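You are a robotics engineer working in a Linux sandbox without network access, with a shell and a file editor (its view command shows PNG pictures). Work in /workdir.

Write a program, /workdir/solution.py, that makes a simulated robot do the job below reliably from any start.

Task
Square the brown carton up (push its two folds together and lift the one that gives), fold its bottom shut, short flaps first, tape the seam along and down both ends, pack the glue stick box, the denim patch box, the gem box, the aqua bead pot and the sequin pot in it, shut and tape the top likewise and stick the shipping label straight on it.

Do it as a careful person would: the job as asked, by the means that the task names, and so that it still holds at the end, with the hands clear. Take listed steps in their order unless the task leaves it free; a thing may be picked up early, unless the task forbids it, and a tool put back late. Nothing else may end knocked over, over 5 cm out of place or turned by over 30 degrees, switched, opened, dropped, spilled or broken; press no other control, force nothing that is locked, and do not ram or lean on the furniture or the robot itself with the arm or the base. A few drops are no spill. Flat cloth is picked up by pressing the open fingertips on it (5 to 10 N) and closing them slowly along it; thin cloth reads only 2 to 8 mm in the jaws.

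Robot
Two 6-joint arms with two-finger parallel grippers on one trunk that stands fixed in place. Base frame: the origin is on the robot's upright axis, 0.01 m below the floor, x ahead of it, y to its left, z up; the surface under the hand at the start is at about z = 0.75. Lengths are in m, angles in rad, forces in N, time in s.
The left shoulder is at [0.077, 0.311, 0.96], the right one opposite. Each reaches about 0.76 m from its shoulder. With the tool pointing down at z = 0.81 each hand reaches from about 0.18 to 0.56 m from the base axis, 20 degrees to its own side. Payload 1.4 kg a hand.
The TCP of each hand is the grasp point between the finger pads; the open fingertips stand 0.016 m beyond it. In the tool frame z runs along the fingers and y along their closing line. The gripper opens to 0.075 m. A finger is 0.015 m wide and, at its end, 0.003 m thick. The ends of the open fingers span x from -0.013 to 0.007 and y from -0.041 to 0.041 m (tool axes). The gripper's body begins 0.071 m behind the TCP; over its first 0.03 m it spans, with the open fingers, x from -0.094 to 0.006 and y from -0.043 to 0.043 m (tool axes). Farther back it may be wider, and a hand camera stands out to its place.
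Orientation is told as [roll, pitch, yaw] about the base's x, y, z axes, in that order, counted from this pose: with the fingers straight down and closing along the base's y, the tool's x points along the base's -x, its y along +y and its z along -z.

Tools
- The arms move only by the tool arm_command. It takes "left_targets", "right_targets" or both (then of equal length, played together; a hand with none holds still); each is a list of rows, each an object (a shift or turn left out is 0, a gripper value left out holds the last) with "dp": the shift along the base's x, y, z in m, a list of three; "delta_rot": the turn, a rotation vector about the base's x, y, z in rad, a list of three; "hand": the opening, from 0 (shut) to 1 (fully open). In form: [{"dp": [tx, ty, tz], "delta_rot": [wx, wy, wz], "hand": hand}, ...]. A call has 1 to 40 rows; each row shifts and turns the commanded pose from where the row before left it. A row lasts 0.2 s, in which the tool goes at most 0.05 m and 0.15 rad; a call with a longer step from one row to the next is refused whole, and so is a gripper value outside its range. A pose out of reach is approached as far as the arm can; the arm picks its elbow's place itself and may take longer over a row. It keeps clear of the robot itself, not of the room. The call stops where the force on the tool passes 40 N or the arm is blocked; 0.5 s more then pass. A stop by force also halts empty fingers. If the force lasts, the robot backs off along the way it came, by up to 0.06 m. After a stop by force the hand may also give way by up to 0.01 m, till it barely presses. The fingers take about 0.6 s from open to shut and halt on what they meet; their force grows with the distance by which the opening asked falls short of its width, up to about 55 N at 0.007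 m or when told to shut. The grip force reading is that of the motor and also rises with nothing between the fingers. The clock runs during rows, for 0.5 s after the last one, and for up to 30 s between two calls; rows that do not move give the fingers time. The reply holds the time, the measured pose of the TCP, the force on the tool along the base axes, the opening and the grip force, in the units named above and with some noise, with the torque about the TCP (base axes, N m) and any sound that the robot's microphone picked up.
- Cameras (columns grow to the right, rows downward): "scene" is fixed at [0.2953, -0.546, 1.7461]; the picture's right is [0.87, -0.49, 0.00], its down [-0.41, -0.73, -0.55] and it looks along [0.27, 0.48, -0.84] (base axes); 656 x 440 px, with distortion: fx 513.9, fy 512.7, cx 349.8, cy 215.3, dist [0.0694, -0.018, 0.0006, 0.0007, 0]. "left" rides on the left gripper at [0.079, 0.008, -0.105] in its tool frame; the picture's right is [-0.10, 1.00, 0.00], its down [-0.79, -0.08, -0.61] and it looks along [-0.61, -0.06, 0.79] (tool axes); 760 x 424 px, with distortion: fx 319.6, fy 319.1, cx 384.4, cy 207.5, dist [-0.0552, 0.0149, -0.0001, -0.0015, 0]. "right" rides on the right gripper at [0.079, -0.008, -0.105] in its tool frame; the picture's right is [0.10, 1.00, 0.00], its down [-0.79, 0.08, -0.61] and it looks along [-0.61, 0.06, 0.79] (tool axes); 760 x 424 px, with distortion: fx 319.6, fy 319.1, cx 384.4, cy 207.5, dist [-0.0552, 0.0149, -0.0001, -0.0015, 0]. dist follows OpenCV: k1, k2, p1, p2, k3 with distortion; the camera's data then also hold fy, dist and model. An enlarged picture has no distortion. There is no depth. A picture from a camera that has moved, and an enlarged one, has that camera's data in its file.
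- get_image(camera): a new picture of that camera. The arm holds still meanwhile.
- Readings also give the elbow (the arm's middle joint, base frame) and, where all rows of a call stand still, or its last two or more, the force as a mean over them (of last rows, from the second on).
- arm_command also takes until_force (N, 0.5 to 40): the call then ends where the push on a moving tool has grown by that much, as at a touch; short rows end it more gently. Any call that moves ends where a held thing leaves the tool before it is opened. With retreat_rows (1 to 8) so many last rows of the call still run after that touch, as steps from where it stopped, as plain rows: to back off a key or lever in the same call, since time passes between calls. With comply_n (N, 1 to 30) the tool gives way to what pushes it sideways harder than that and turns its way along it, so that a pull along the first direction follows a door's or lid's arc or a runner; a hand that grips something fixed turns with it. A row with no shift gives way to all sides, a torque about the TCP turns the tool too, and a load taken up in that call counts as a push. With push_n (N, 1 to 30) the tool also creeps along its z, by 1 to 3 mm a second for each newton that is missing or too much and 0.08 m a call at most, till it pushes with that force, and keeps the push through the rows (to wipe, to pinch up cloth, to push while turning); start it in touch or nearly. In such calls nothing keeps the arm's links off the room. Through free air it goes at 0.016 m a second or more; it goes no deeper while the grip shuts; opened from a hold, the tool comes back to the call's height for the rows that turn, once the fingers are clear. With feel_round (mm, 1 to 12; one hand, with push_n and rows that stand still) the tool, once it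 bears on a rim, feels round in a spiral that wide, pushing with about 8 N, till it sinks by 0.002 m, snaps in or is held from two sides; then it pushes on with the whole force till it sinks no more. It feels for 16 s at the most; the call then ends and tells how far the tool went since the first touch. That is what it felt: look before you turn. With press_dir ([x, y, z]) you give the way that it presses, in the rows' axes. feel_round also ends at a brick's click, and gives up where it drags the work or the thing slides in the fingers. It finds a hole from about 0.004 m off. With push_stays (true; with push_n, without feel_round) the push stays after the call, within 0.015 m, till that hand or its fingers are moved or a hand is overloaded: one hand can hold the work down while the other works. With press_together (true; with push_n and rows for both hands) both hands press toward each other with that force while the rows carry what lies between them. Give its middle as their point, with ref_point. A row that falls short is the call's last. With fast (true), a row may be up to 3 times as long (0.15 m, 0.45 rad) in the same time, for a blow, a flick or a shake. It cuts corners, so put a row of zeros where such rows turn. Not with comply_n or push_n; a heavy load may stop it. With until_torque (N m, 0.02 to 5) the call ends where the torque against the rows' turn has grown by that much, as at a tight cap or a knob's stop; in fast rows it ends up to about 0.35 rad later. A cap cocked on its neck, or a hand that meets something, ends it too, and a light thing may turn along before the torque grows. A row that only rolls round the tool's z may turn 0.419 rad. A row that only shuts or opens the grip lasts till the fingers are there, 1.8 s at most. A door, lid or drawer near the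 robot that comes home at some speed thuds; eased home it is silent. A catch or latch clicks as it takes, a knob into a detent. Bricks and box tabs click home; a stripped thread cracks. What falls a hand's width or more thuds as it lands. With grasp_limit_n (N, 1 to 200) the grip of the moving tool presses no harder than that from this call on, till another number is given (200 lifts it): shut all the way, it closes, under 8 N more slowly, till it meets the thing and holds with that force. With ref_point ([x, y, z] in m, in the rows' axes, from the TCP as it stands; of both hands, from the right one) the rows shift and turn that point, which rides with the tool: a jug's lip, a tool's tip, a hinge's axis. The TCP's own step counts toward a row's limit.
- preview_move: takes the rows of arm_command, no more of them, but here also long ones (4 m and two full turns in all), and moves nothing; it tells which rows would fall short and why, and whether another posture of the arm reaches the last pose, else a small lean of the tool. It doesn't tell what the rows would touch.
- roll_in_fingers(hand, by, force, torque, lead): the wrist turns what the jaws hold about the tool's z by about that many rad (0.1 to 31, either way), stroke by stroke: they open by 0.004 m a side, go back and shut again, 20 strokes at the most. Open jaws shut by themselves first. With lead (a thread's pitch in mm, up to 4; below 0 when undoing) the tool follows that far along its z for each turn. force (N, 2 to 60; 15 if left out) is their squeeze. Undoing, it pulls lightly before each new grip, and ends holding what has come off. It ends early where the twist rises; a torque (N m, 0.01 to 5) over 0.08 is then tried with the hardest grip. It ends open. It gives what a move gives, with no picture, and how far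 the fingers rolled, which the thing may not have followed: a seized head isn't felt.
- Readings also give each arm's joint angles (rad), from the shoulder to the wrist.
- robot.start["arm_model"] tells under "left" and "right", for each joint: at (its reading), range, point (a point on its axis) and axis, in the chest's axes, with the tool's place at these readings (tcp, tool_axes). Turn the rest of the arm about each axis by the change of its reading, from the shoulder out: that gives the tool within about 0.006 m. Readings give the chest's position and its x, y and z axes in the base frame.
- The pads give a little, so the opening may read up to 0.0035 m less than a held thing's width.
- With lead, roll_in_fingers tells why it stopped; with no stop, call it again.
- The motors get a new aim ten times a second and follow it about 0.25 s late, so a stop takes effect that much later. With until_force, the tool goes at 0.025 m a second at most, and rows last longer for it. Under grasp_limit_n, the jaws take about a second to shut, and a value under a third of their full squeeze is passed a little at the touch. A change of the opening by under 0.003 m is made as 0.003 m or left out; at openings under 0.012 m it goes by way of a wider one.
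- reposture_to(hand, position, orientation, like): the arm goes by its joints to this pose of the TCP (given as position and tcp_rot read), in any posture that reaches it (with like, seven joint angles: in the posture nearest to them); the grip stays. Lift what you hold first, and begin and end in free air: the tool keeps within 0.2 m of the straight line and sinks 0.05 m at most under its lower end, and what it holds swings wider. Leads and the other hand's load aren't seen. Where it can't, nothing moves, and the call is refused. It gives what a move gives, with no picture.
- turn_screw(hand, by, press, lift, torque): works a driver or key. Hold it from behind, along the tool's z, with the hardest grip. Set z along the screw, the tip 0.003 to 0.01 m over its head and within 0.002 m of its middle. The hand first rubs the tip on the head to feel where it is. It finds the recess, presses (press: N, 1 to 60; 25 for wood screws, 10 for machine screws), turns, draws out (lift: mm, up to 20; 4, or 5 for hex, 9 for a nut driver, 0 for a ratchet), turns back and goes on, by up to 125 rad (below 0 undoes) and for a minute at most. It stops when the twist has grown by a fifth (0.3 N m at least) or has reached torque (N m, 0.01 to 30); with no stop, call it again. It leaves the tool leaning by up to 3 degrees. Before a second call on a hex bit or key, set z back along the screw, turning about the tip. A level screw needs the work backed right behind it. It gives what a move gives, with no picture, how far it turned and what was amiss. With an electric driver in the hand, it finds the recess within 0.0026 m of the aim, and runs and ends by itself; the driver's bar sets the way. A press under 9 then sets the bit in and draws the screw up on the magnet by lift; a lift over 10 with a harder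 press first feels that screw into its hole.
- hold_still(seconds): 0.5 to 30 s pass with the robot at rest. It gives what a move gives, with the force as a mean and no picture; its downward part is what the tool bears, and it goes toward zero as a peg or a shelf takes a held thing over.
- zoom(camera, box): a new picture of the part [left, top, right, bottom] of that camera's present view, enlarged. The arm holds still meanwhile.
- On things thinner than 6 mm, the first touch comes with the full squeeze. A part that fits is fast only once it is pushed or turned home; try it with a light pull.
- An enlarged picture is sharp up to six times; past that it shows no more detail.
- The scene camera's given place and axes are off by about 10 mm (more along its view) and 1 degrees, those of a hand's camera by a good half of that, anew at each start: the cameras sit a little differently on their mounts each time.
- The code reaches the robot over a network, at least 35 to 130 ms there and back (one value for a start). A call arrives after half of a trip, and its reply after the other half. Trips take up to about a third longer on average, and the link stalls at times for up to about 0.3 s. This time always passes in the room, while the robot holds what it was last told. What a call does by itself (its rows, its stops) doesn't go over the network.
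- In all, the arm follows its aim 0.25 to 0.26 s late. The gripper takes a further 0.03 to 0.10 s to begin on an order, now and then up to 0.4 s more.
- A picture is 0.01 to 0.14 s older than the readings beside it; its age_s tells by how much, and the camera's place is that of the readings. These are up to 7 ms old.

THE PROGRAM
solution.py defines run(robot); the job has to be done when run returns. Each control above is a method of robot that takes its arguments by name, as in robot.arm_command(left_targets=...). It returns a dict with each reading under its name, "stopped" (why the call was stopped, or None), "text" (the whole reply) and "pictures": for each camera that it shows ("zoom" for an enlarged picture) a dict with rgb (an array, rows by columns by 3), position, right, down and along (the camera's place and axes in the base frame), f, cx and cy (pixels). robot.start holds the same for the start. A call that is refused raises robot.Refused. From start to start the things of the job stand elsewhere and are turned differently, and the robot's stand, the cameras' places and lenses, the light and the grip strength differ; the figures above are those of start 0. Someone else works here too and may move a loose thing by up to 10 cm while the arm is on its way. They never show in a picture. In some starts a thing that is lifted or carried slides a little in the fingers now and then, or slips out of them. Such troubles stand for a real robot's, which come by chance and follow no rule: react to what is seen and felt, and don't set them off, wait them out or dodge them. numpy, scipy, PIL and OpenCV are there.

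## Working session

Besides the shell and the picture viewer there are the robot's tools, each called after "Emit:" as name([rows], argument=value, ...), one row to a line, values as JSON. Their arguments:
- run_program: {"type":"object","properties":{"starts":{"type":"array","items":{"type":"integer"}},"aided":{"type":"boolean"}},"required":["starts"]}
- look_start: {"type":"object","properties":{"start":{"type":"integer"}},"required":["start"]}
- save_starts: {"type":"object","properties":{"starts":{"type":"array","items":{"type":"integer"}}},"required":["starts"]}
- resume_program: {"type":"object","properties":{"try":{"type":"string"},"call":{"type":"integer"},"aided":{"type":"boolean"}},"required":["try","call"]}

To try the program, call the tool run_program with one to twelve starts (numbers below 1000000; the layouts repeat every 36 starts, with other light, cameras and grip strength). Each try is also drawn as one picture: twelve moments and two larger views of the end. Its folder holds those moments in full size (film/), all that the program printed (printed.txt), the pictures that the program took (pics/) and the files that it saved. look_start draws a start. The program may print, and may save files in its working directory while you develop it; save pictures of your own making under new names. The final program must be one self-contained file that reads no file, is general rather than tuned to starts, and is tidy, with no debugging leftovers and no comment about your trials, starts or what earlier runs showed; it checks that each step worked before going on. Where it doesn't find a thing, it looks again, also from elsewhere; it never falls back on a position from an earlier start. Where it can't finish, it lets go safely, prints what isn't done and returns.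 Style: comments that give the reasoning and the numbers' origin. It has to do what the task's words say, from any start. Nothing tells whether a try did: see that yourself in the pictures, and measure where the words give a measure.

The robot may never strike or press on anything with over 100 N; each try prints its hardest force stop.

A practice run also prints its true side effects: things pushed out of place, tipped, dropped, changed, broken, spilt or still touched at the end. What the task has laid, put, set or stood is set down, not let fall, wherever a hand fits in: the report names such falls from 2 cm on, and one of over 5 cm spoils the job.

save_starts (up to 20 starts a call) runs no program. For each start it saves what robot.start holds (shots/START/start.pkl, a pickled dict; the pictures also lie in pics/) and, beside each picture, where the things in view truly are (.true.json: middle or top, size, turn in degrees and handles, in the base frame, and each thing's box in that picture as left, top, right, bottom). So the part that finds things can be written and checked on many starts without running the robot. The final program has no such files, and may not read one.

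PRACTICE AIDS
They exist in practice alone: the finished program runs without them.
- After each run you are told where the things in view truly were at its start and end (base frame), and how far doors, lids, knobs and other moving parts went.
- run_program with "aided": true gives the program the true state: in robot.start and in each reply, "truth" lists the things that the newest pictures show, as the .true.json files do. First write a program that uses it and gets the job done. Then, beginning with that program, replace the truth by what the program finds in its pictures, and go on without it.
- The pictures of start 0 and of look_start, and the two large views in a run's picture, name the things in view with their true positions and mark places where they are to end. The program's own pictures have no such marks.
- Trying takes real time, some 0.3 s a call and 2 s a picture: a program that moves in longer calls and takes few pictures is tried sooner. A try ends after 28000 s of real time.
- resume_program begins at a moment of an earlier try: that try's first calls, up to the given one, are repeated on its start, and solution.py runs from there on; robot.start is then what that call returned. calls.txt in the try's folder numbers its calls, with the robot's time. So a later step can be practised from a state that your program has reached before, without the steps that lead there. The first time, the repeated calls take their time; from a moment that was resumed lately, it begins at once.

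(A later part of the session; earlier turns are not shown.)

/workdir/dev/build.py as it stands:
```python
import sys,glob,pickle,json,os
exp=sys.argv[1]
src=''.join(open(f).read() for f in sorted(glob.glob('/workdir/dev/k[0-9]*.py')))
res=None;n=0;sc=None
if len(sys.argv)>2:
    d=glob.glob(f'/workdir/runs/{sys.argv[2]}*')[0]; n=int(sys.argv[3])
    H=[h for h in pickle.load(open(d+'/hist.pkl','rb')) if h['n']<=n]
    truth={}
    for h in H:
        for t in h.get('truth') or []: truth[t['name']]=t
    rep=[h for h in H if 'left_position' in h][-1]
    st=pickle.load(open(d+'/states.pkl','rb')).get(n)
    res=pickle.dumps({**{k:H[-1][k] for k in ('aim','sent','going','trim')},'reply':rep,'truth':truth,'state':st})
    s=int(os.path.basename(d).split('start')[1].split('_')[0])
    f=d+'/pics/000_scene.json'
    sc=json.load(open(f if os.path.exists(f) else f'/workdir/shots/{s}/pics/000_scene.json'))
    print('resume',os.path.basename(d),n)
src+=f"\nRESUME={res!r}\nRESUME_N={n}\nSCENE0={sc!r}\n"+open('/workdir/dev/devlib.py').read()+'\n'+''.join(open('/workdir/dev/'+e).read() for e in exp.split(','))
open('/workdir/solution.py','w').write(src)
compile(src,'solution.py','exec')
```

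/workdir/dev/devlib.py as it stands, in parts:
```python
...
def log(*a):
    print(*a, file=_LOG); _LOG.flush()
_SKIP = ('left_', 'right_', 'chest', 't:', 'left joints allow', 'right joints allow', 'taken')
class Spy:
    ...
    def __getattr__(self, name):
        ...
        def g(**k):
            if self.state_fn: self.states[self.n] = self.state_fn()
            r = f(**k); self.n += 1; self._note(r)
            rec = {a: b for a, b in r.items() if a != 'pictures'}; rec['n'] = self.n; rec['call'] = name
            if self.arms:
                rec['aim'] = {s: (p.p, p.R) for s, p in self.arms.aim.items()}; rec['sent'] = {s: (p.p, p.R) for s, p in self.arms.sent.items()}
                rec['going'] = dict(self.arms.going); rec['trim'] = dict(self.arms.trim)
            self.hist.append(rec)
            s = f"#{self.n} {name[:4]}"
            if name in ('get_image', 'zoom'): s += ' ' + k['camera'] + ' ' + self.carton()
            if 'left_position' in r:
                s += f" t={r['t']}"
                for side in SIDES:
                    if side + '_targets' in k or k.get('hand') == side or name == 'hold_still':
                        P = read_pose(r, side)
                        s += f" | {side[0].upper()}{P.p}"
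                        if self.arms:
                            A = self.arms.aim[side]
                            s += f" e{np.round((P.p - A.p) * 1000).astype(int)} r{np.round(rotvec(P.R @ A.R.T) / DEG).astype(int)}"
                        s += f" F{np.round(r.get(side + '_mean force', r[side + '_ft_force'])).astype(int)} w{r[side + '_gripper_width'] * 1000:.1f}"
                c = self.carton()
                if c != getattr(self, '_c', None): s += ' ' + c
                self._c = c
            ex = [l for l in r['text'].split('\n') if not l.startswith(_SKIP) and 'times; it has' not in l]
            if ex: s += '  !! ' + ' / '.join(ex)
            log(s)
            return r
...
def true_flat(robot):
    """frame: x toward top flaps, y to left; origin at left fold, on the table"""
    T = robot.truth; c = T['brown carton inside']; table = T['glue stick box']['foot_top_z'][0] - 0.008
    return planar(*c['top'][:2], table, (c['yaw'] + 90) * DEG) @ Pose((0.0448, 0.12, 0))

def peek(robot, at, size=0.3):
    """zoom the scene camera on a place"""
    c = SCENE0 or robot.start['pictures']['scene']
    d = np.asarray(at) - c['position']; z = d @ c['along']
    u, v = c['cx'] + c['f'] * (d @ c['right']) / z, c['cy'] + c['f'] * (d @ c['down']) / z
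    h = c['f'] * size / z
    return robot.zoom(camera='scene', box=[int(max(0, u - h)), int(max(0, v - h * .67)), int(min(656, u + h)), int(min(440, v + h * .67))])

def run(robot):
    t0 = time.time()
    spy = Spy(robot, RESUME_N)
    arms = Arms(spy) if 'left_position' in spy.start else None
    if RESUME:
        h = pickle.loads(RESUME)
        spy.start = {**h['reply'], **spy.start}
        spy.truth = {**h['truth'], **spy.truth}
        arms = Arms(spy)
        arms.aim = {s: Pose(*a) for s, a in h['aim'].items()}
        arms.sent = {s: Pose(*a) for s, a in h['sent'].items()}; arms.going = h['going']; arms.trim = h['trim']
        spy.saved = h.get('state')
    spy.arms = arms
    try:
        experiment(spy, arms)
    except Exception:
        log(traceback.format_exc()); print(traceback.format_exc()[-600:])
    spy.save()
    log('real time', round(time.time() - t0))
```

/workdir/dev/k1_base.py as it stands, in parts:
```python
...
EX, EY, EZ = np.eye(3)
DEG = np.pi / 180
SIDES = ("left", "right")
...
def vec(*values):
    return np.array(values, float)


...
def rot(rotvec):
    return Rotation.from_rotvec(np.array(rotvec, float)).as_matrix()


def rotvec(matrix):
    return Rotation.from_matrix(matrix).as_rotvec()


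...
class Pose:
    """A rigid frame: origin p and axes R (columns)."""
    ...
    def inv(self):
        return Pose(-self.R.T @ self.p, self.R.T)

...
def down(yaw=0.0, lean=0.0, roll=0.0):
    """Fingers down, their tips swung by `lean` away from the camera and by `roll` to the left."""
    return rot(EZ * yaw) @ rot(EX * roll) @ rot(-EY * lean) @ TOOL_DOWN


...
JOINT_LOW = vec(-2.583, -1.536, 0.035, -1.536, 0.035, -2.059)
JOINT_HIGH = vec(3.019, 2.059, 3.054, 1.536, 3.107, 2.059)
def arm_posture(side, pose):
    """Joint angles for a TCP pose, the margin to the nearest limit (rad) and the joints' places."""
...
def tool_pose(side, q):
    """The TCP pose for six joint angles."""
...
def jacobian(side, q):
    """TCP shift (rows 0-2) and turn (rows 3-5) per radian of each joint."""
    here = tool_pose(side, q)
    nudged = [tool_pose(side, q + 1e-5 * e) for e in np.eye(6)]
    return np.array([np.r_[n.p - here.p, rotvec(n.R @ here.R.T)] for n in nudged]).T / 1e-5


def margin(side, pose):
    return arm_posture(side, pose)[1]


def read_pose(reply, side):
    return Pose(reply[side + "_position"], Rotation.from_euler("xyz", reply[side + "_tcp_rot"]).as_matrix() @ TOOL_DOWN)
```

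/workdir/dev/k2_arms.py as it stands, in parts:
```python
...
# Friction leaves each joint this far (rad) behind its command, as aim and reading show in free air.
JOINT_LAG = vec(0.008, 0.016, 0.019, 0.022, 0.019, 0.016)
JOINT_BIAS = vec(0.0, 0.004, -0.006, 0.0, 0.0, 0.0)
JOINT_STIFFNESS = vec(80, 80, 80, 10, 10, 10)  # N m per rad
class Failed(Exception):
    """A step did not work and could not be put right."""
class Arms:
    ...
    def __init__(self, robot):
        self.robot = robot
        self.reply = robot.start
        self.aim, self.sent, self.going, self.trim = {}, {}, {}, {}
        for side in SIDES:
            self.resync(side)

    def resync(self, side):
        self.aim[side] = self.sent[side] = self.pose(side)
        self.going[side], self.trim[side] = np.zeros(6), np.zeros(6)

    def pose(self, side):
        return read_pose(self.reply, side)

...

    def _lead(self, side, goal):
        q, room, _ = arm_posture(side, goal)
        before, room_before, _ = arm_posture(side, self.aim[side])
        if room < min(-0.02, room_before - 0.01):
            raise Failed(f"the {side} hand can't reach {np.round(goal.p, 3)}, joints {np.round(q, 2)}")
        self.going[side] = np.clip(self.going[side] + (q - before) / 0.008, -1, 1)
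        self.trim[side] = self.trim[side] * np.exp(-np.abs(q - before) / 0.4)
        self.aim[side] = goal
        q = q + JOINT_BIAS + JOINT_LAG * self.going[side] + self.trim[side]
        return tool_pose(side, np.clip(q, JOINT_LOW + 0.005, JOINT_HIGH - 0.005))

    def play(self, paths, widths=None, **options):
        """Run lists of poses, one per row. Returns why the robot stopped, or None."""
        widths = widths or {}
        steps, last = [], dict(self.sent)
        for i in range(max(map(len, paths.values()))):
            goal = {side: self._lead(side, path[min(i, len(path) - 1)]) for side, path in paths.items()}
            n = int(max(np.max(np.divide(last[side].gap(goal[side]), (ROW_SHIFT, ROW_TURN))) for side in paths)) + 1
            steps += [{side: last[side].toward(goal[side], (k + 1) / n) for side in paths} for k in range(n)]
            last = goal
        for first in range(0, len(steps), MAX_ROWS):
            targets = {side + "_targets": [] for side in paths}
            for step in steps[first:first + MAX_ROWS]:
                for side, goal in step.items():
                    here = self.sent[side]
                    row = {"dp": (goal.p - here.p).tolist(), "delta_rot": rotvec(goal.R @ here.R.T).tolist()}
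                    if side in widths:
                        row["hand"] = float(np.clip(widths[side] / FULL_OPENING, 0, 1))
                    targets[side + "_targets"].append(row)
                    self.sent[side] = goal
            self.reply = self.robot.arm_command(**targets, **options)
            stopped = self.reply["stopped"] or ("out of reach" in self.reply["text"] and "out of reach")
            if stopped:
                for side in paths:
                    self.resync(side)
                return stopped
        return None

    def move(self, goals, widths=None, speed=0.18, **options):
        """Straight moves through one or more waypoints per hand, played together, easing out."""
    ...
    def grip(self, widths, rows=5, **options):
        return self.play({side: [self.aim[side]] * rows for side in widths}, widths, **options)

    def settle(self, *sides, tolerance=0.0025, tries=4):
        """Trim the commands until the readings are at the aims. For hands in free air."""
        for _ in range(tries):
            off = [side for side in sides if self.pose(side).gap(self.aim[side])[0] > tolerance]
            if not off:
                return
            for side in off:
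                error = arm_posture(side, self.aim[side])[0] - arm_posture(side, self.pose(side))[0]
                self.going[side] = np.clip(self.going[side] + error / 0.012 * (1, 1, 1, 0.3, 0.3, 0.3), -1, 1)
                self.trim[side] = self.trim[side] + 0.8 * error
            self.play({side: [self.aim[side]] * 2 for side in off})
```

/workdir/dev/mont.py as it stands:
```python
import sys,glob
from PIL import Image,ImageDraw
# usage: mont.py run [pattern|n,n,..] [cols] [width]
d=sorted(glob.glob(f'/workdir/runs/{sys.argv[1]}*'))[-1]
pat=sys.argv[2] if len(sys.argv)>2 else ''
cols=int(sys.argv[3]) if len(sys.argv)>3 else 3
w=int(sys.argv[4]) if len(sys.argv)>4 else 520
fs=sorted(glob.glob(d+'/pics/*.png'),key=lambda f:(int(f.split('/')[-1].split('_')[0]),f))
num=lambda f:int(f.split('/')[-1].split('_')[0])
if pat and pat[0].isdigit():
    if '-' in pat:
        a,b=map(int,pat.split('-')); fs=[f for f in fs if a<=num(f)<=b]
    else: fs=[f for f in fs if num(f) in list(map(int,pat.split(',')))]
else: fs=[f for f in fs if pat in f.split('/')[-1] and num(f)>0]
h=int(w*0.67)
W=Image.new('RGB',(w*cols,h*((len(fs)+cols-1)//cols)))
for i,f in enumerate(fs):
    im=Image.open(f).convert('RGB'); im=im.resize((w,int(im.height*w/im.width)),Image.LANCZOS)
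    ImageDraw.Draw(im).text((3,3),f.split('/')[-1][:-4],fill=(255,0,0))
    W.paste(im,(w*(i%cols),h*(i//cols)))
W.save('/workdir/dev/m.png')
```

View /workdir/dev/m.png

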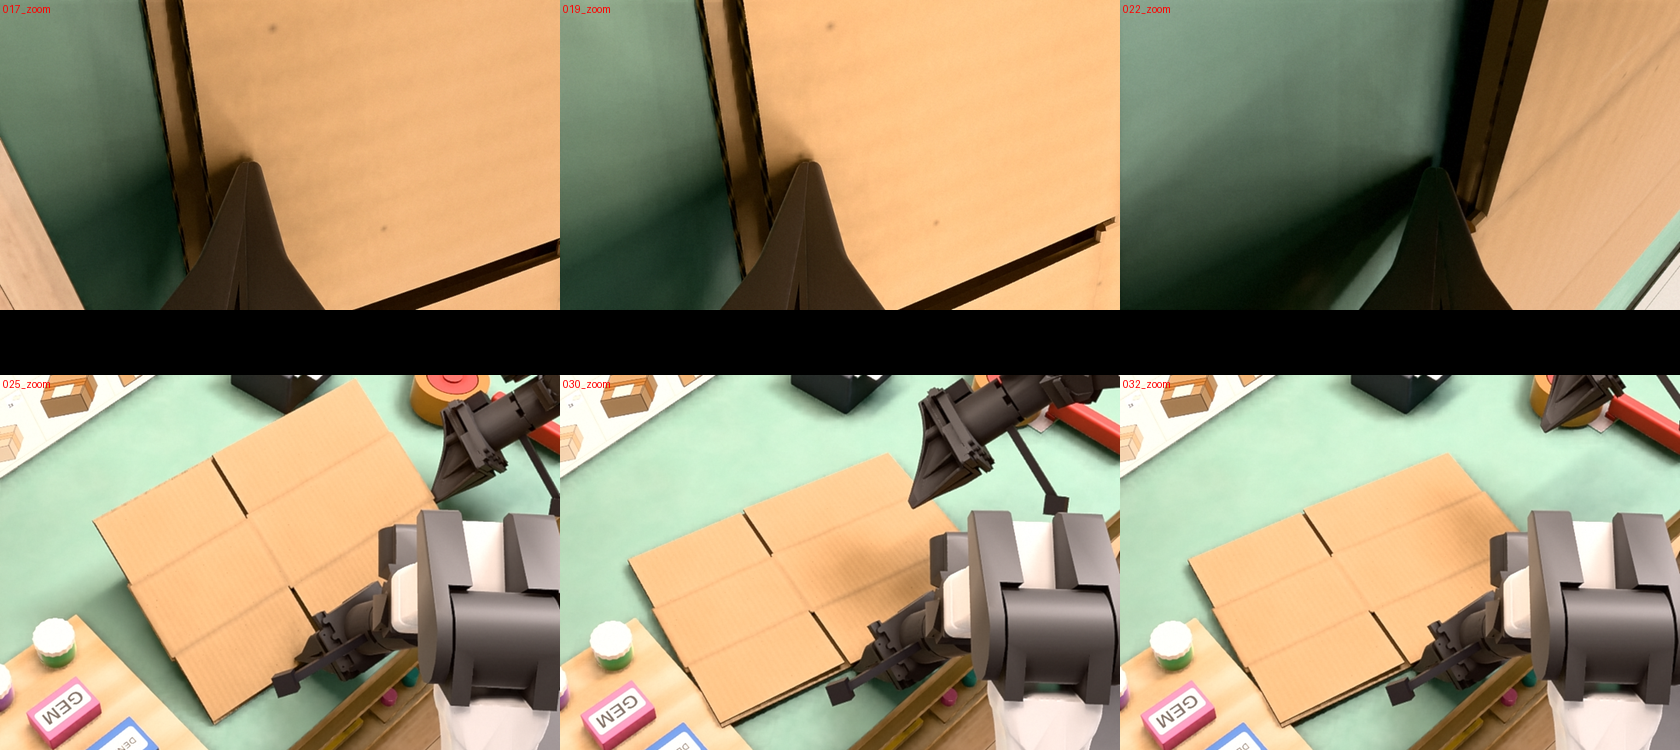

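```bash
cd /workdir; cat > dev/e1.py <<'E'
def experiment(robot, A):
    L,R=SIDES
    A.move({L:Pose((0.36,0.1,0.86),down(0,0.2)),R:Pose((0.56,-0.2,0.88),down(0,0.6))})
    q0={s:arm_posture(s,A.aim[s])[0] for s in SIDES}
    seq=list(np.arange(0,0.061,0.01))+list(np.arange(0.05,-0.061,-0.01))+list(np.arange(-0.05,0.031,0.005))+[0.03]*3+[-0.03]*3+[0.03]*3
    for d in seq:
        k={}
        for s in SIDES:
            g=tool_pose(s,q0[s]+d*vec(1,1,-1,1,1,1)); h=A.sent[s]; A.sent[s]=g
            k[s+'_targets']=[{'dp':(g.p-h.p).tolist(),'delta_rot':rotvec(g.R@h.R.T).tolist()}]
        r=robot.arm_command(**k)
        log('Q',round(d*1000),*[np.round((arm_posture(s,read_pose(r,s))[0]-q0[s])*1000*vec(1,1,-1,1,1,1)).astype(int) for s in SIDES])
E
python3 dev/build.py e1.py
```

```text
(no output)
```

Emit:
run_program(starts=[23], aided=true)

```text
start 23: the program ran to its end; ended at 39 s after 46 calls; force stops 0; side effects: none; picture: runs/012_start23/film.png
truly, at the start (base frame, m): glue stick box middle [0.706, 0.442, 0.761], turned -94.0 degrees; brown carton inside top [0.462, 0.169, 0.829], turned -90.0 degrees; denim patch box middle [0.626, 0.448, 0.76], turned -94.0 degrees; gem box middle [0.544, 0.454, 0.762], turned -94.0 degrees; aqua bead pot middle [0.47, 0.504, 0.768], turned -94.0 degrees; sequin pot middle [0.463, 0.415, 0.768], turned -94.0 degrees; shipping label middle [0.758, -0.11, 0.816], turned -85.0 degrees; brown carton back bottom flap middle [0.412, -0.001, 0.752], turned to 0.0 degrees (shut 90.0, open 0.0); brown carton right bottom flap middle [0.416, -0.036, 0.746], turned to -0.0 degrees (shut 90.0, open 0.0); brown carton front bottom flap middle [0.413, 0.169, 0.743], turned to 0.0 degrees (shut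 90.0, open 0.0); brown carton back wall middle [0.506, -0.001, 0.752], turned to 178.0 degrees (shut 90.0, open 0.0); brown carton left bottom flap middle [0.417, 0.204, 0.749], turned to 0.0 degrees (shut 90.0, open 0.0); brown carton right wall middle [0.506, -0.037, 0.746], turned to 2.0 degrees (shut 90.0, open 0.0); brown carton left wall middle [0.507, 0.204, 0.749], turned to 2.0 degrees (shut 90.0, open 0.0); order board middle [0.586, 0.451, 0.745], turned -94.0 degrees; brown carton back top flap middle [0.6, -0.002, 0.752], turned to 0.0 degrees (shut 90.0, open 0.0)
truly, at the end (base frame, m): glue stick box middle [0.706, 0.442, 0.761], turned -94.0 degrees; brown carton inside top [0.462, 0.169, 0.829], turned -90.0 degrees; denim patch box middle [0.626, 0.448, 0.76], turned -94.0 degrees; gem box middle [0.544, 0.454, 0.762], turned -94.0 degrees; aqua bead pot middle [0.47, 0.504, 0.768], turned -94.0 degrees; sequin pot middle [0.463, 0.415, 0.768], turned -94.0 degrees; shipping label middle [0.758, -0.11, 0.816], turned -85.0 degrees; red tape gun middle [0.549, -0.241, 0.77], turned 7.0 degrees; brown carton front bottom flap middle [0.413, 0.169, 0.743], turned to 0.0 degrees (shut 90.0, open 0.0); brown carton back bottom flap middle [0.412, -0.001, 0.752], turned to 0.0 degrees (shut 90.0, open 0.0); brown carton left bottom flap middle [0.417, 0.204, 0.749], turned to 0.0 degrees (shut 90.0, open 0.0); brown carton right top flap middle [0.596, -0.037, 0.746], turned to -0.0 degrees (shut 90.0, open 0.0); brown carton back wall middle [0.506, -0.001, 0.752], turned to 178.0 degrees (shut 90.0, open 0.0); brown carton right wall middle [0.506, -0.037, 0.746], turned to 2.0 degrees (shut 90.0, open 0.0); brown carton left wall middle [0.507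, 0.204, 0.749], turned to 2.0 degrees (shut 90.0, open 0.0); brown carton back top flap middle [0.6, -0.002, 0.752], turned to 0.0 degrees (shut 90.0, open 0.0)
truly, parts that move: brown carton back bottom flap turns from 90 (shut) to 0 (open) degrees: 0 at the start, 0 to 0 on the way, 0 at the end; brown carton right bottom flap turns from 90 (shut) to 0 (open) degrees: -0 at the start, -0 to -0 on the way, -0 at the end; brown carton front bottom flap turns from 90 (shut) to 0 (open) degrees: 0 at the start, 0 to 0 on the way, 0 at the end; brown carton back wall turns from 90 (shut) to 0 (open) degrees: 178 at the start, 178 to 178 on the way, 178 at the end; brown carton left bottom flap turns from 90 (shut) to 0 (open) degrees: 0 at the start, 0 to 0 on the way, 0 at the end; brown carton right wall turns from 90 (shut) to 0 (open) degrees: 2 at the start, 2 to 2 on the way, 2 at the end; brown carton left wall turns from 90 (shut) to 0 (open) degrees: 2 at the start, 2 to 2 on the way, 2 at the end; brown carton back top flap turns from 90 (shut) to 0 (open) degrees: 0 at the start, 0 to 0 on the way, 0 at the end
```

```bash
cd /workdir; N=200 dev/L | grep -v '^#'
```

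```text
runs/012_start23
Q 0 [-1  1  8 -5  5  9] [ 2 -6  3  3 -4 -1]
Q 10 [ 1  0  8 -5  5  8] [ 6 -6  3  4 -5 -1]
Q 20 [12  5  8  9  9  9] [11 -4  2  5  5  9]
Q 30 [21  8  7 11 16 20] [19  0  0  3 11 15]
Q 40 [29 23 26 25 22 24] [32 17 20 24 23 32]
Q 50 [39 29 30 32 31 35] [43 26 29 33 36 35]
Q 60 [55 40 40 43 48 54] [51 35 36 43 44 50]
Q 50 [52 40 41 45 49 54] [49 35 37 44 45 51]
Q 40 [49 39 41 45 48 53] [46 35 39 46 44 50]
Q 30 [40 40 41 45 41 43] [41 34 38 43 44 41]
Q 20 [32 39 40 42 37 36] [27 35 40 45 30 30]
Q 10 [22 39 29 32 28 28] [20 34 24 26 25 23]
Q 0 [ 9 26 12 16 14 14] [10 32 15 14 16 14]
Q -10 [ 1 19  4  7  9  3] [ 2 28  8  9 12  5]
Q -20 [-9  7 -4 -1 -3 -3] [-10  18   2   3   0  -2]
Q -30 [-16   0 -14 -13 -10 -16] [-23   1 -18 -15 -19 -20]
Q -40 [-32 -10 -22 -22 -25 -29] [-29  -1 -19 -17 -22 -26]
Q -50 [-39 -17 -29 -29 -34 -35] [-40 -13 -27 -24 -34 -32]
Q -60 [-49 -36 -46 -41 -41 -44] [-50 -25 -42 -39 -46 -49]
Q -50 [-49 -35 -47 -43 -46 -49] [-48 -25 -43 -43 -43 -49]
Q -45 [-47 -35 -45 -42 -46 -47] [-46 -24 -41 -40 -43 -48]
Q -40 [-44 -35 -45 -40 -44 -48] [-44 -24 -41 -40 -43 -48]
Q -35 [-44 -35 -44 -40 -44 -47] [-43 -24 -42 -41 -43 -44]
Q -30 [-40 -35 -46 -42 -41 -40] [-40 -24 -43 -41 -42 -38]
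Q -25 [-32 -34 -38 -37 -35 -37] [-34 -23 -42 -41 -39 -33]
Q -20 [-32 -35 -39 -37 -35 -37] [-30 -24 -43 -36 -34 -30]
Q -15 [-27 -34 -34 -31 -33 -30] [-25 -23 -42 -35 -31 -27]
Q -10 [-20 -31 -33 -28 -22 -22] [-20 -24 -37 -31 -26 -23]
Q -5 [-18 -27 -29 -27 -20 -18] [-16 -24 -30 -24 -22 -17]
Q 0 [ -8 -16 -16 -14 -11 -14] [ -9 -23 -24 -19 -15 -15]
Q 5 [ -6 -15 -16 -14  -9  -6] [ -5 -23 -24 -17 -10  -5]
Q 10 [  4  -9 -10 -10  -2  -4] [  0 -16 -17 -11  -5   1]
Q 15 [ 5 -8 -9 -6  0  2] [  6 -12 -11  -5   2   7]
Q 20 [ 9  3  4  8  6 10] [12 -7 -6  0  6 12]
Q 25 [13  4  5  9  8 14] [16 -1  0  8 12 14]
Q 30 [18  8  6 12 15 17] [19  8  8 13 16 18]
Q 30 [18  8  6 12 15 16] [20 10 14 20 17 17]
Q 30 [18  8  6 12 15 16] [20 10 14 20 17 17]
Q 30 [18  8  6 12 15 16] [20 10 14 20 17 17]
Q -30 [-20   1 -19 -10  -4 -10] [-22   7 -17  -4 -10 -12]
Q -30 [-23  -3 -21 -22 -12 -18] [-26   1 -22 -20 -20 -22]
Q -30 [-23  -3 -21 -22 -12 -18] [-26   1 -22 -20 -20 -22]
Q 30 [24  7  9  3 13 10] [23  3  5  1  9 13]
Q 30 [25  8  8  8 20 18] [27  5  6 11 15 21]
Q 30 [25  8  8  8 20 18] [27  5  6 11 15 21]
real time 29Traceback (most recent call last):
    fh = fp.fileno()
         ^^^^^^^^^
AttributeError: '_idat' object has no attribute 'fileno'

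During handling of the above exception, another exception occurred:

Traceback (most recent call last):
  File "/workdir/dev/mont.py", line 21, in <module>
    W.save('/workdir/dev/m.png')
    ~~~~~~^^^^^^^^^^^^^^^^^^^^^^
ValueError: cannot write empty image
```

```bash
cd /workdir; python3 - <<'E'
s=open('dev/k1_base.py').read()
s=s.replace("return Rotation.from_rotvec(np.array(rotvec, float)).as_matrix()","return cv2.Rodrigues(np.array(rotvec, float))[0]")
open('dev/k1_base.py','w').write(s)
s=open('dev/k2_arms.py').read()
s=s.replace("vec(0.008, 0.016, 0.019, 0.022, 0.019, 0.016)","vec(0.008, 0.019, 0.018, 0.016, 0.014, 0.011)").replace("vec(0.0, 0.004, -0.006, 0.0, 0.0, 0.0)","vec(0.0, -0.001, -0.003, 0.0, 0.0, 0.0)")
s=s.replace("self.aim, self.sent, self.going, self.trim = {}, {}, {}, {}","self.aim, self.sent, self.going, self.trim, self.push, self.wanted = {}, {}, {}, {}, {}, {}")
s=s.replace("""        self.going[side], self.trim[side] = np.zeros(6), np.zeros(6)
""","""        self.going[side], self.trim[side], self.push[side] = np.zeros((3, 6))
        self.wanted[side] = arm_posture(side, self.aim[side])[0]
""")
a=s.index("    def _lead"); b=s.index("            n = int(max")
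s=s[:a]+'''    def _lead(self, side, goal, push):
        q, room, _ = arm_posture(side, goal)
        if room < -0.02 and room < margin(side, self.aim[side]) - 0.01:
            raise Failed(f"the {side} hand can't reach {np.round(goal.p, 3)}, joints {np.round(q, 2)}")
        if push.any():
            q = q + jacobian(side, q).T @ push / JOINT_STIFFNESS
        change = q - self.wanted[side]
        self.going[side] = np.clip(self.going[side] + change / 0.006, -1, 1)
        self.trim[side] = self.trim[side] * np.exp(-np.abs(change) / 0.3)
        self.aim[side], self.push[side], self.wanted[side] = goal, push, q
        q = q + JOINT_BIAS + JOINT_LAG * self.going[side] + self.trim[side]
        return tool_pose(side, np.clip(q, JOINT_LOW + 0.005, JOINT_HIGH - 0.005))

    def play(self, paths, widths=None, push=None, **options):
        """Run lists of poses, one per row. Returns why the robot stopped, or None.

        `push` gives, per hand, the force (and torque) that it is to exert by the last row.
        """
        widths = widths or {}
        count = max(map(len, paths.values()))
        pushes = {}
        for side in paths:
            end = np.asarray((push or {}).get(side, self.push[side]), float)
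            pushes[side] = np.linspace(self.push[side], np.pad(end, (0, 6 - len(end))), count + 1)[1:]
        steps, last = [], dict(self.sent)
        for i in range(count):
            goal = {side: self._lead(side, path[min(i, len(path) - 1)], pushes[side][i]) for side, path in paths.items()}
'''+s[b:]
s=s.replace("""                self.going[side] = np.clip(self.going[side] + error / 0.012 * (1, 1, 1, 0.3, 0.3, 0.3), -1, 1)
                self.trim[side] = self.trim[side] + 0.8 * error
""","""                going = np.clip(self.going[side] + error / 0.008, -1, 1)
                # A joint that is led the right way and still short needs more lead.
                self.trim[side] = self.trim[side] + error * np.where(self.going[side] * error > 0, 0.8, 0.3)
                self.going[side] = going
""")
open('dev/k2_arms.py','w').write(s)
s=open('dev/devlib.py').read()
s=s.replace("rec['going'] = dict(self.arms.going);","rec['push'] = dict(self.arms.push); rec['wanted'] = dict(self.arms.wanted); rec['going'] = dict(self.arms.going);").replace("arms.going = h['going'];","arms.going = h['going']; arms.push = h['push']; arms.wanted = h['wanted'];")
s=s.replace("'taken')","'taken', 'stops so far')")
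open('dev/devlib.py','w').write(s)
s=open('dev/build.py').read()
s=s.replace("'going','trim'","'going','trim','push','wanted'")
open('dev/build.py','w').write(s)
s=open('dev/mont.py').read()
s=s.replace("h=int(w*0.67)","if not fs: sys.exit()\nh=int(w*(0.67 if any(Image.open(f).width==656 for f in fs) else 0.56))")
open('dev/mont.py','w').write(s)
E
cat > dev/e1.py <<'E'
def experiment(robot, A):
    L,R=SIDES
    C=true_flat(robot)
    def tip(p,Rm): return C@Pose(p,Rm)@Pose((-0.001,0,-0.016))
    def at(s): return C.inv()@(A.pose(s)@(0.001,0,0.016))
    RL=down(-1.57,0,0.4); RR=down(0,0.3,0.9)
    A.move({L:tip((-0.15,-0.14,0.03),RL),R:tip((0.0,-0.43,0.03),RR)},{L:0,R:0})
    A.move({L:tip((-0.15,-0.14,0.0),RL),R:tip((0.0,-0.43,0),RR)},speed=0.08)
    A.grip({L:0,R:0},rows=2,push={L:-EZ*3,R:-EZ*1})
    z0=at(L)[2]; log('z0',at(L),at(R))
    A.move({L:tip((-0.145,-0.14,z0+0.008),RL)},push={L:0*EZ}); A.settle(L,tolerance=0.002,tries=6)
    A.move({L:tip((-0.12,-0.14,z0+0.003),RL)},speed=0.04)
    robot.zoom(camera=L,box=[280,110,480,222])
    A.grip({L:0},rows=4,push={L:-EZ*8})
    log('z1',at(L))
    robot.zoom(camera=L,box=[280,110,480,222])
    C=true_flat(robot)
    A.move({R:tip((-0.02,-0.402,0),RR)},speed=0.05)
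    robot.zoom(camera=R,box=[280,110,480,222])
    for a in (10,25,45,70,90):
        t=a*DEG; r=0.16
        A.move({R:tip((-0.02,-0.24-r*np.cos(t),r*np.sin(t)),RR)},speed=0.08,push={R:0*EZ})
        if a in(25,90): peek(robot,C@(0,-0.2,0.05),0.35)
    A.move({R:tip((0,-0.36,0.2),RR)},speed=0.08)
    peek(robot,C@(0,-0.2,0.05),0.35)
    robot.hold_still(seconds=5);robot.hold_still(seconds=10)
E
python3 dev/build.py e1.py
```

```text
(no output)
```

Emit:
run_program(starts=[24], aided=true)

```text
start 24: the program ran to its end; ended at 43 s after 23 calls; force stops 0; side effects: none; picture: runs/013_start24/film.png
truly, at the start (base frame, m): brown carton middle [0.485, 0.009, 0.733], turned -106.0 degrees; glue stick box middle [0.389, 0.277, 0.751], turned 83.0 degrees; brown carton inside top [0.442, 0.021, 0.82], turned -106.0 degrees; denim patch box middle [0.468, 0.267, 0.75], turned 83.0 degrees; gem box middle [0.549, 0.257, 0.752], turned 83.0 degrees; aqua bead pot middle [0.621, 0.203, 0.758], turned 83.0 degrees; sequin pot middle [0.632, 0.292, 0.758], turned 83.0 degrees; shipping label middle [0.694, -0.367, 0.806], turned -90.0 degrees; brown carton back bottom flap middle [0.349, -0.129, 0.743], turned to 0.0 degrees (shut 90.0, open 0.0); brown carton front bottom flap middle [0.395, 0.035, 0.733], turned to 0.0 degrees (shut 90.0, open 0.0); brown carton left bottom flap middle [0.408, 0.067, 0.74], turned to 0.0 degrees (shut 90.0, open 0.0); brown carton back wall middle [0.44, -0.154, 0.743], turned to 178.0 degrees (shut 90.0, open 0.0); brown carton left wall middle [0.495, 0.043, 0.74], turned to 2.0 degrees (shut 90.0, open 0.0); brown carton back top flap middle [0.53, -0.18, 0.743], turned to 0.0 degrees (shut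 90.0, open 0.0); brown carton front top flap middle [0.576, -0.016, 0.733], turned to 0.0 degrees (shut 90.0, open 0.0); brown carton left top flap middle [0.581, 0.019, 0.74], turned to 0.0 degrees (shut 90.0, open 0.0)
truly, at the end (base frame, m): brown carton middle [0.503, 0.053, 0.737], turned -101.0 degrees; glue stick box middle [0.389, 0.281, 0.751], turned 82.0 degrees; brown carton inside top [0.459, 0.058, 0.824], turned -101.0 degrees; denim patch box middle [0.469, 0.27, 0.75], turned 82.0 degrees; gem box middle [0.55, 0.259, 0.752], turned 82.0 degrees; aqua bead pot middle [0.621, 0.204, 0.758], turned 82.0 degrees; sequin pot middle [0.633, 0.293, 0.758], turned 82.0 degrees; shipping label middle [0.694, -0.367, 0.806], turned -90.0 degrees; brown carton front bottom flap middle [0.411, 0.071, 0.737], turned to 0.1 degrees (shut 90.0, open 0.0); brown carton left bottom flap middle [0.421, 0.104, 0.745], turned to -0.1 degrees (shut 90.0, open 0.0); brown carton back bottom flap middle [0.378, -0.096, 0.742], turned to -1.3 degrees (shut 90.0, open 0.0); brown carton left wall middle [0.51, 0.087, 0.745], turned to 2.0 degrees (shut 90.0, open 0.0); brown carton back wall middle [0.471, -0.114, 0.741], turned to 178.0 degrees (shut 90.0, open 0.0); brown carton right wall middle [0.464, -0.149, 0.733], turned to 2.0 degrees (shut 90.0, open 0.0); brown carton front top flap middle [0.595, 0.035, 0.737], turned to 0.2 degrees (shut 90.0, open 0.0); brown carton left top flap middle [0.598, 0.07, 0.745], turned to 0.1 degrees (shut 90.0, open 0.0)
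truly, parts that move: brown carton back bottom flap turns from 90 (shut) to 0 (open) degrees: 0 at the start, -1.3 to 0 on the way, -1.3 at the end; brown carton front bottom flap turns from 90 (shut) to 0 (open) degrees: 0 at the start, 0 to 0.1 on the way, 0.1 at the end; brown carton left bottom flap turns from 90 (shut) to 0 (open) degrees: 0 at the start, -0.1 to 0.5 on the way, -0.1 at the end; brown carton back wall turns from 90 (shut) to 0 (open) degrees: 178 at the start, 178 to 178 on the way, 178 at the end; brown carton left wall turns from 90 (shut) to 0 (open) degrees: 2 at the start, 2 to 2 on the way, 2 at the end; brown carton back top flap turns from 90 (shut) to 0 (open) degrees: 0 at the start, -1.2 to 0 on the way, -1.2 at the end; brown carton front top flap turns from 90 (shut) to 0 (open) degrees: 0 at the start, 0 to 0.2 on the way, 0.2 at the end; brown carton left top flap turns from 90 (shut) to 0 (open) degrees: 0 at the start, 0 to 0.1 on the way, 0.1 at the end
```

```bash
cd /workdir; dev/L '' 3 500
```

```text
runs/013_start24
#1 arm_ t=4.0 | L[0.33  0.032 0.776] e[1 0 1] r[0 0 0] F[-2  6  4] w0.0 | R[ 0.394 -0.304  0.77 ] e[ 2 -4  0] r[-1  0  0] F[-6  4  4] w0.0 C[0.485, 0.009, 0.733] y-106 t0 bw=178 lw=2
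#2 arm_ t=5.5 | L[0.327 0.033 0.748] e[-2  2  2] r[1 0 0] F[0 0 6] w0.0 | R[ 0.394 -0.302  0.742] e[ 1 -2  1] r[0 0 0] F[-4  3  6] w0.0
#3 arm_ t=6.5 | L[0.326 0.033 0.747] e[-3  1  2] r[ 0  0 -1] F[0 2 8] w0.0 | R[ 0.394 -0.302  0.742] e[ 1 -2  1] r[0 0 0] F[-3  0  6] w0.0
z0 [-0.154 -0.139  0.002] [ 0.002 -0.432  0.001]
#4 arm_ t=7.9 | L[0.333 0.031 0.753] e[-1  1 -2] r[1 0 0] F[-1 -1 -5] w0.0
#5 arm_ t=8.9 | L[0.334 0.032 0.754] e[ 0  2 -1] r[1 0 0] F[-1 -1 -5] w0.0
#6 arm_ t=9.9 | L[0.335 0.03  0.756] e[1 0 1] r[0 0 0] F[ 0 -2 -4] w0.0
#7 arm_ t=11.6 | L[0.359 0.02  0.759] e[ 1 -3  9] r[-1 -1  0] F[-7  6  6] w0.0 C[0.495, 0.004, 0.733] y-106 t0 bw=178 lw=2
#9 arm_ t=13.1 | L[0.357 0.02  0.757] e[ 0 -3  7] r[-1  0  0] F[-1 -2 15] w0.0
z1 [-0.119 -0.143  0.012]
#11 arm_ t=14.9 | R[ 0.394 -0.281  0.743] e[ 3 -8  2] r[-1 -1 -1] F[  0 -11   2] w0.0
#13 arm_ t=16.7 | R[ 0.391 -0.278  0.758] e[ -1 -10 -10] r[-3  1 -1] F[ 3 -8 -8] w0.0 C[0.494, 0.004, 0.749] y-106 t7 bw=178 lw=2 rw=2
#14 arm_ t=18.1 | R[ 0.397 -0.273  0.796] e[  1 -16 -13] r[-4  0 -2] F[ 4 -9 -7] w0.0 C[0.487, 0.013, 0.793] y-104 t26 bw=178 lw=2 rw=2
#16 arm_ t=19.9 | R[ 0.407 -0.23   0.848] e[ 3 -4 -6] r[-2  0 -1] F[-1  0 -5] w0.0 C[0.503, 0.053, 0.737] y-101 t2 bb=-1 bt=-1 bw=178 lw=2
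#17 arm_ t=21.8 | R[ 0.419 -0.169  0.89 ] e[-1  0 -1] r[0 0 1] F[-1 -1 -6] w0.0
#18 arm_ t=23.4 | R[ 0.435 -0.116  0.9  ] e[0 1 0] r[0 0 0] F[-8 -2  3] w0.0
#20 arm_ t=26.1 | R[ 0.423 -0.24   0.939] e[ 1 -2 -2] r[ 0  0 -1] F[-1  3 -4] w0.0
#22 hold t=31.9 | L[0.353 0.028 0.747] e[-5  4 -3] r[0 1 1] F[-1 -1 11] w0.0 | R[ 0.422 -0.239  0.939] e[ 0 -2 -2] r[ 0  0 -1] F[ 0  2 -5] w0.0
#23 hold t=42.5 | L[0.353 0.028 0.747] e[-5  4 -3] r[0 1 1] F[-1 -1 11] w0.0 | R[ 0.422 -0.239  0.939] e[ 0 -2 -2] r[ 0  0 -1] F[ 0  2 -5] w0.0
real time 43
```

View /workdir/dev/m.png

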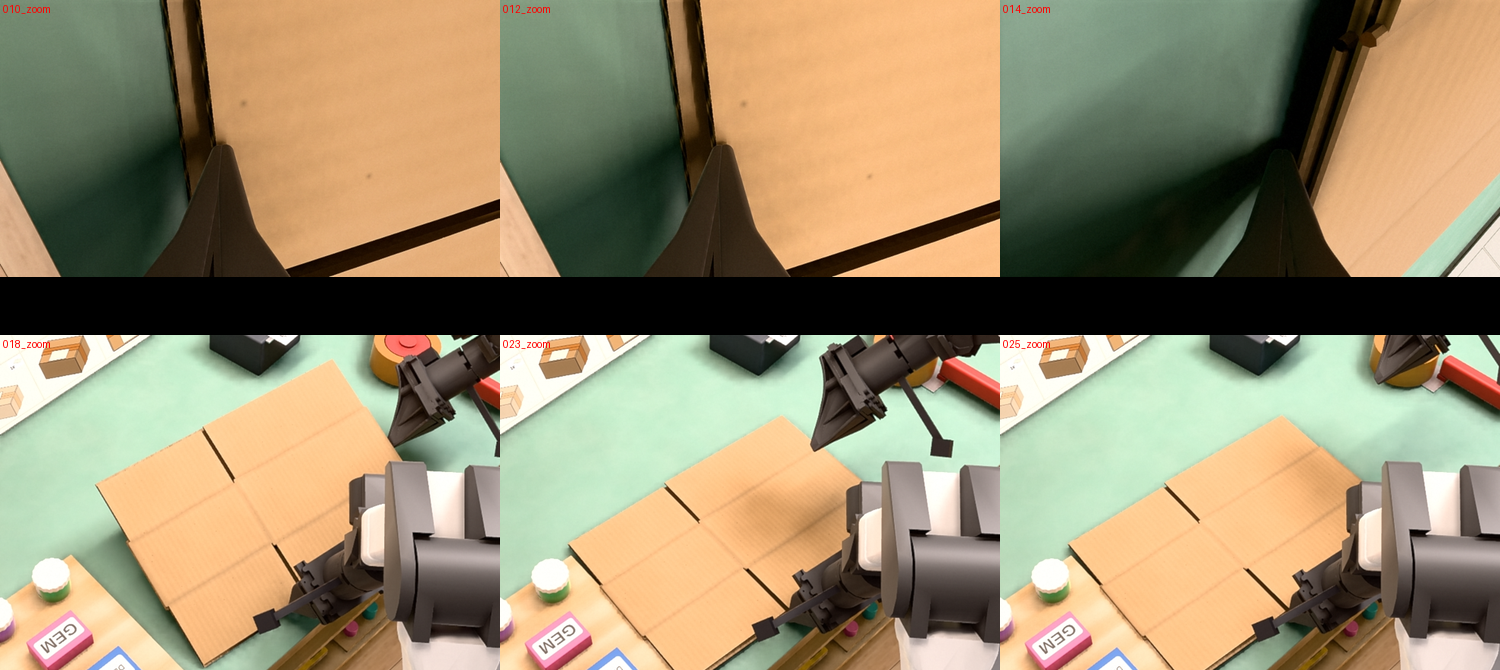

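```bash
cd /workdir; cat > dev/e1.py <<'E'
def experiment(robot, A):
    L,R=SIDES
    C=true_flat(robot)
    def tip(p,Rm): return C@Pose(p,Rm)@Pose((-0.001,0,-0.016))
    def at(s): return C.inv()@(A.pose(s)@(0.001,0,0.016))
    RL=down(-0.6,0.2,-0.3); RR=down(1.57,0,-0.75)
    A.move({L:tip((0,-0.15,0.04),RL),R:tip((-0.16,-0.28,0.03),RR)},{L:0,R:0})
    A.move({L:tip((0,-0.15,0.01),RL),R:tip((-0.15,-0.28,0.0),RR)},speed=0.08)
    A.grip({L:0,R:0},rows=2,push={L:-EZ*10,R:-EZ*0})
    A.move({R:tip((-0.128,-0.28,0.0),RR)},speed=0.05)
    robot.zoom(camera=R,box=[280,110,480,222])
    for a in (15,40,70):
        t=a*DEG; r=0.07
        A.move({R:tip((-0.05-r*np.cos(t),-0.28,0.008+r*np.sin(t)),RR)},speed=0.05)
    robot.get_image(camera=R)
    A.move({R:tip((-0.16,-0.28,0.08),RR)},speed=0.08)
    robot.hold_still(seconds=3)
    robot.get_image(camera=R)
    C=true_flat(robot)
    RL2=down(-1.57,0,0.5); RR2=down(0,0.3,0.9)
    A.move({L:[tip((0,-0.1,0.1),RL),tip((-0.14,-0.1,0.1),RL2),tip((-0.14,-0.19,0.03),RL2)],R:[tip((-0.16,-0.4,0.12),RR),tip((0,-0.44,0.12),RR2),tip((0,-0.43,0.03),RR2)]},push={L:0*EZ})
    A.move({L:tip((-0.12,-0.19,0.01),RL2),R:tip((0,-0.425,0.0),RR2)},speed=0.08)
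    A.move({L:tip((-0.12,-0.19,0.004),RL2)},push={L:-EZ*8},speed=0.02)
    log('z1',at(L))
    robot.get_image(camera=L)
    A.move({R:tip((-0.02,-0.402,0),RR2)},speed=0.05)
    for a in (10,25,45,70,90):
        t=a*DEG; r=0.16
        A.move({R:tip((-0.02,-0.24-r*np.cos(t),r*np.sin(t)),RR2)},speed=0.08,push={R:0*EZ})
        if a in(25,90): peek(robot,C@(0,-0.2,0.05),0.35)
    A.move({R:tip((0,-0.36,0.2),RR2)},speed=0.08)
    peek(robot,C@(0,-0.2,0.05),0.35)
    robot.hold_still(seconds=5);robot.hold_still(seconds=10)
E
python3 dev/build.py e1.py
```

```text
(no output)
```

Emit:
run_program(starts=[24], aided=true)

```text
start 24: the program ran to its end; ended at 0 s after 0 calls; force stops 0; side effects: none; picture: runs/014_start24/film.png
truly, at the start (base frame, m): brown carton middle [0.485, 0.009, 0.733], turned -106.0 degrees; glue stick box middle [0.389, 0.277, 0.751], turned 83.0 degrees; brown carton inside top [0.442, 0.021, 0.82], turned -106.0 degrees; denim patch box middle [0.468, 0.267, 0.75], turned 83.0 degrees; gem box middle [0.549, 0.257, 0.752], turned 83.0 degrees; aqua bead pot middle [0.621, 0.203, 0.758], turned 83.0 degrees; sequin pot middle [0.632, 0.292, 0.758], turned 83.0 degrees; shipping label middle [0.694, -0.367, 0.806], turned -90.0 degrees; brown carton back bottom flap middle [0.349, -0.129, 0.743], turned to 0.0 degrees (shut 90.0, open 0.0); brown carton front bottom flap middle [0.395, 0.035, 0.733], turned to 0.0 degrees (shut 90.0, open 0.0); brown carton left bottom flap middle [0.408, 0.067, 0.74], turned to 0.0 degrees (shut 90.0, open 0.0); brown carton back wall middle [0.44, -0.154, 0.743], turned to 178.0 degrees (shut 90.0, open 0.0); brown carton left wall middle [0.495, 0.043, 0.74], turned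 to 2.0 degrees (shut 90.0, open 0.0); brown carton back top flap middle [0.53, -0.18, 0.743], turned to 0.0 degrees (shut 90.0, open 0.0); brown carton front top flap middle [0.576, -0.016, 0.733], turned to 0.0 degrees (shut 90.0, open 0.0); brown carton left top flap middle [0.581, 0.019, 0.74], turned to 0.0 degrees (shut 90.0, open 0.0)
truly, at the end (base frame, m): brown carton middle [0.485, 0.009, 0.733], turned -106.0 degrees; glue stick box middle [0.389, 0.277, 0.751], turned 83.0 degrees; brown carton inside top [0.442, 0.021, 0.82], turned -106.0 degrees; denim patch box middle [0.468, 0.267, 0.75], turned 83.0 degrees; gem box middle [0.549, 0.257, 0.752], turned 83.0 degrees; aqua bead pot middle [0.621, 0.203, 0.758], turned 83.0 degrees; sequin pot middle [0.632, 0.292, 0.758], turned 83.0 degrees; shipping label middle [0.694, -0.367, 0.806], turned -90.0 degrees; brown carton back bottom flap middle [0.349, -0.129, 0.743], turned to 0.0 degrees (shut 90.0, open 0.0); brown carton front bottom flap middle [0.395, 0.035, 0.733], turned to 0.0 degrees (shut 90.0, open 0.0); brown carton left bottom flap middle [0.408, 0.067, 0.74], turned to 0.0 degrees (shut 90.0, open 0.0); brown carton back wall middle [0.44, -0.154, 0.743], turned to 178.0 degrees (shut 90.0, open 0.0); brown carton left wall middle [0.495, 0.043, 0.74], turned to 2.0 degrees (shut 90.0, open 0.0); brown carton back top flap middle [0.53, -0.18, 0.743], turned to 0.0 degrees (shut 90.0, open 0.0); brown carton front top flap middle [0.576, -0.016, 0.733], turned to 0.0 degrees (shut 90.0, open 0.0); brown carton left top flap middle [0.581, 0.019, 0.74], turned to 0.0 degrees (shut 90.0, open 0.0)
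truly, parts that move: brown carton back bottom flap turns from 90 (shut) to 0 (open) degrees: 0 at the start, 0 to 0 on the way, 0 at the end; brown carton front bottom flap turns from 90 (shut) to 0 (open) degrees: 0 at the start, 0 to 0 on the way, 0 at the end; brown carton left bottom flap turns from 90 (shut) to 0 (open) degrees: 0 at the start, 0 to 0 on the way, 0 at the end; brown carton back wall turns from 90 (shut) to 0 (open) degrees: 178 at the start, 178 to 178 on the way, 178 at the end; brown carton left wall turns from 90 (shut) to 0 (open) degrees: 2 at the start, 2 to 2 on the way, 2 at the end; brown carton back top flap turns from 90 (shut) to 0 (open) degrees: 0 at the start, 0 to 0 on the way, 0 at the end; brown carton front top flap turns from 90 (shut) to 0 (open) degrees: 0 at the start, 0 to 0 on the way, 0 at the end; brown carton left top flap turns from 90 (shut) to 0 (open) degrees: 0 at the start, 0 to 0 on the way, 0 at the end
, line 256, in move
    return self.play(paths, widths, **options)
           ~~~~~~~~~^^^^^^^^^^^^^^^^^^^^^^^^^^
  File "solution.py", line 221, in play
    goal = {side: self._lead(side, path[min(i, len(path) - 1)], pushes[side][i]) for side, path in paths.items()}
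                  ~~~~~~~~~~^^^^^^^^^^^^^^^^^^^^^^^^^^^^^^^^^^^^^^^^^^^^^^^^^^^^
  File "solution.py", line 198, in _lead
    raise Failed(f"the {side} hand can't reach {np.round(goal.p, 3)}, joints {np.round(q, 2)}")
<run_path>.Failed: the left hand can't reach [ 0.476 -0.009  0.789], joints [ 0.55  1.44  0.24  1.36  1.23 -0.27]
```

```bash
cd /workdir; dev/L '' 3 500
```

```text
runs/014_start24
Traceback (most recent call last):
  File "solution.py", line 367, in run
    experiment(spy, arms)
    ~~~~~~~~~~^^^^^^^^^^^
  File "solution.py", line 379, in experiment
    A.move({L:tip((0,-0.15,0.04),RL),R:tip((-0.16,-0.28,0.03),RR)},{L:0,R:0})
    ~~~~~~^^^^^^^^^^^^^^^^^^^^^^^^^^^^^^^^^^^^^^^^^^^^^^^^^^^^^^^^^^^^^^^^^^^
  File "solution.py", line 256, in move
    return self.play(paths, widths, **options)
           ~~~~~~~~~^^^^^^^^^^^^^^^^^^^^^^^^^^
  File "solution.py", line 221, in play
    goal = {side: self._lead(side, path[min(i, len(path) - 1)], pushes[side][i]) for side, path in paths.items()}
                  ~~~~~~~~~~^^^^^^^^^^^^^^^^^^^^^^^^^^^^^^^^^^^^^^^^^^^^^^^^^^^^
  File "solution.py", line 198, in _lead
    raise Failed(f"the {side} hand can't reach {np.round(goal.p, 3)}, joints {np.round(q, 2)}")
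<run_path>.Failed: the left hand can't reach [ 0.476 -0.009  0.789], joints [ 0.55  1.44  0.24  1.36  1.23 -0.27]

real time 0
```

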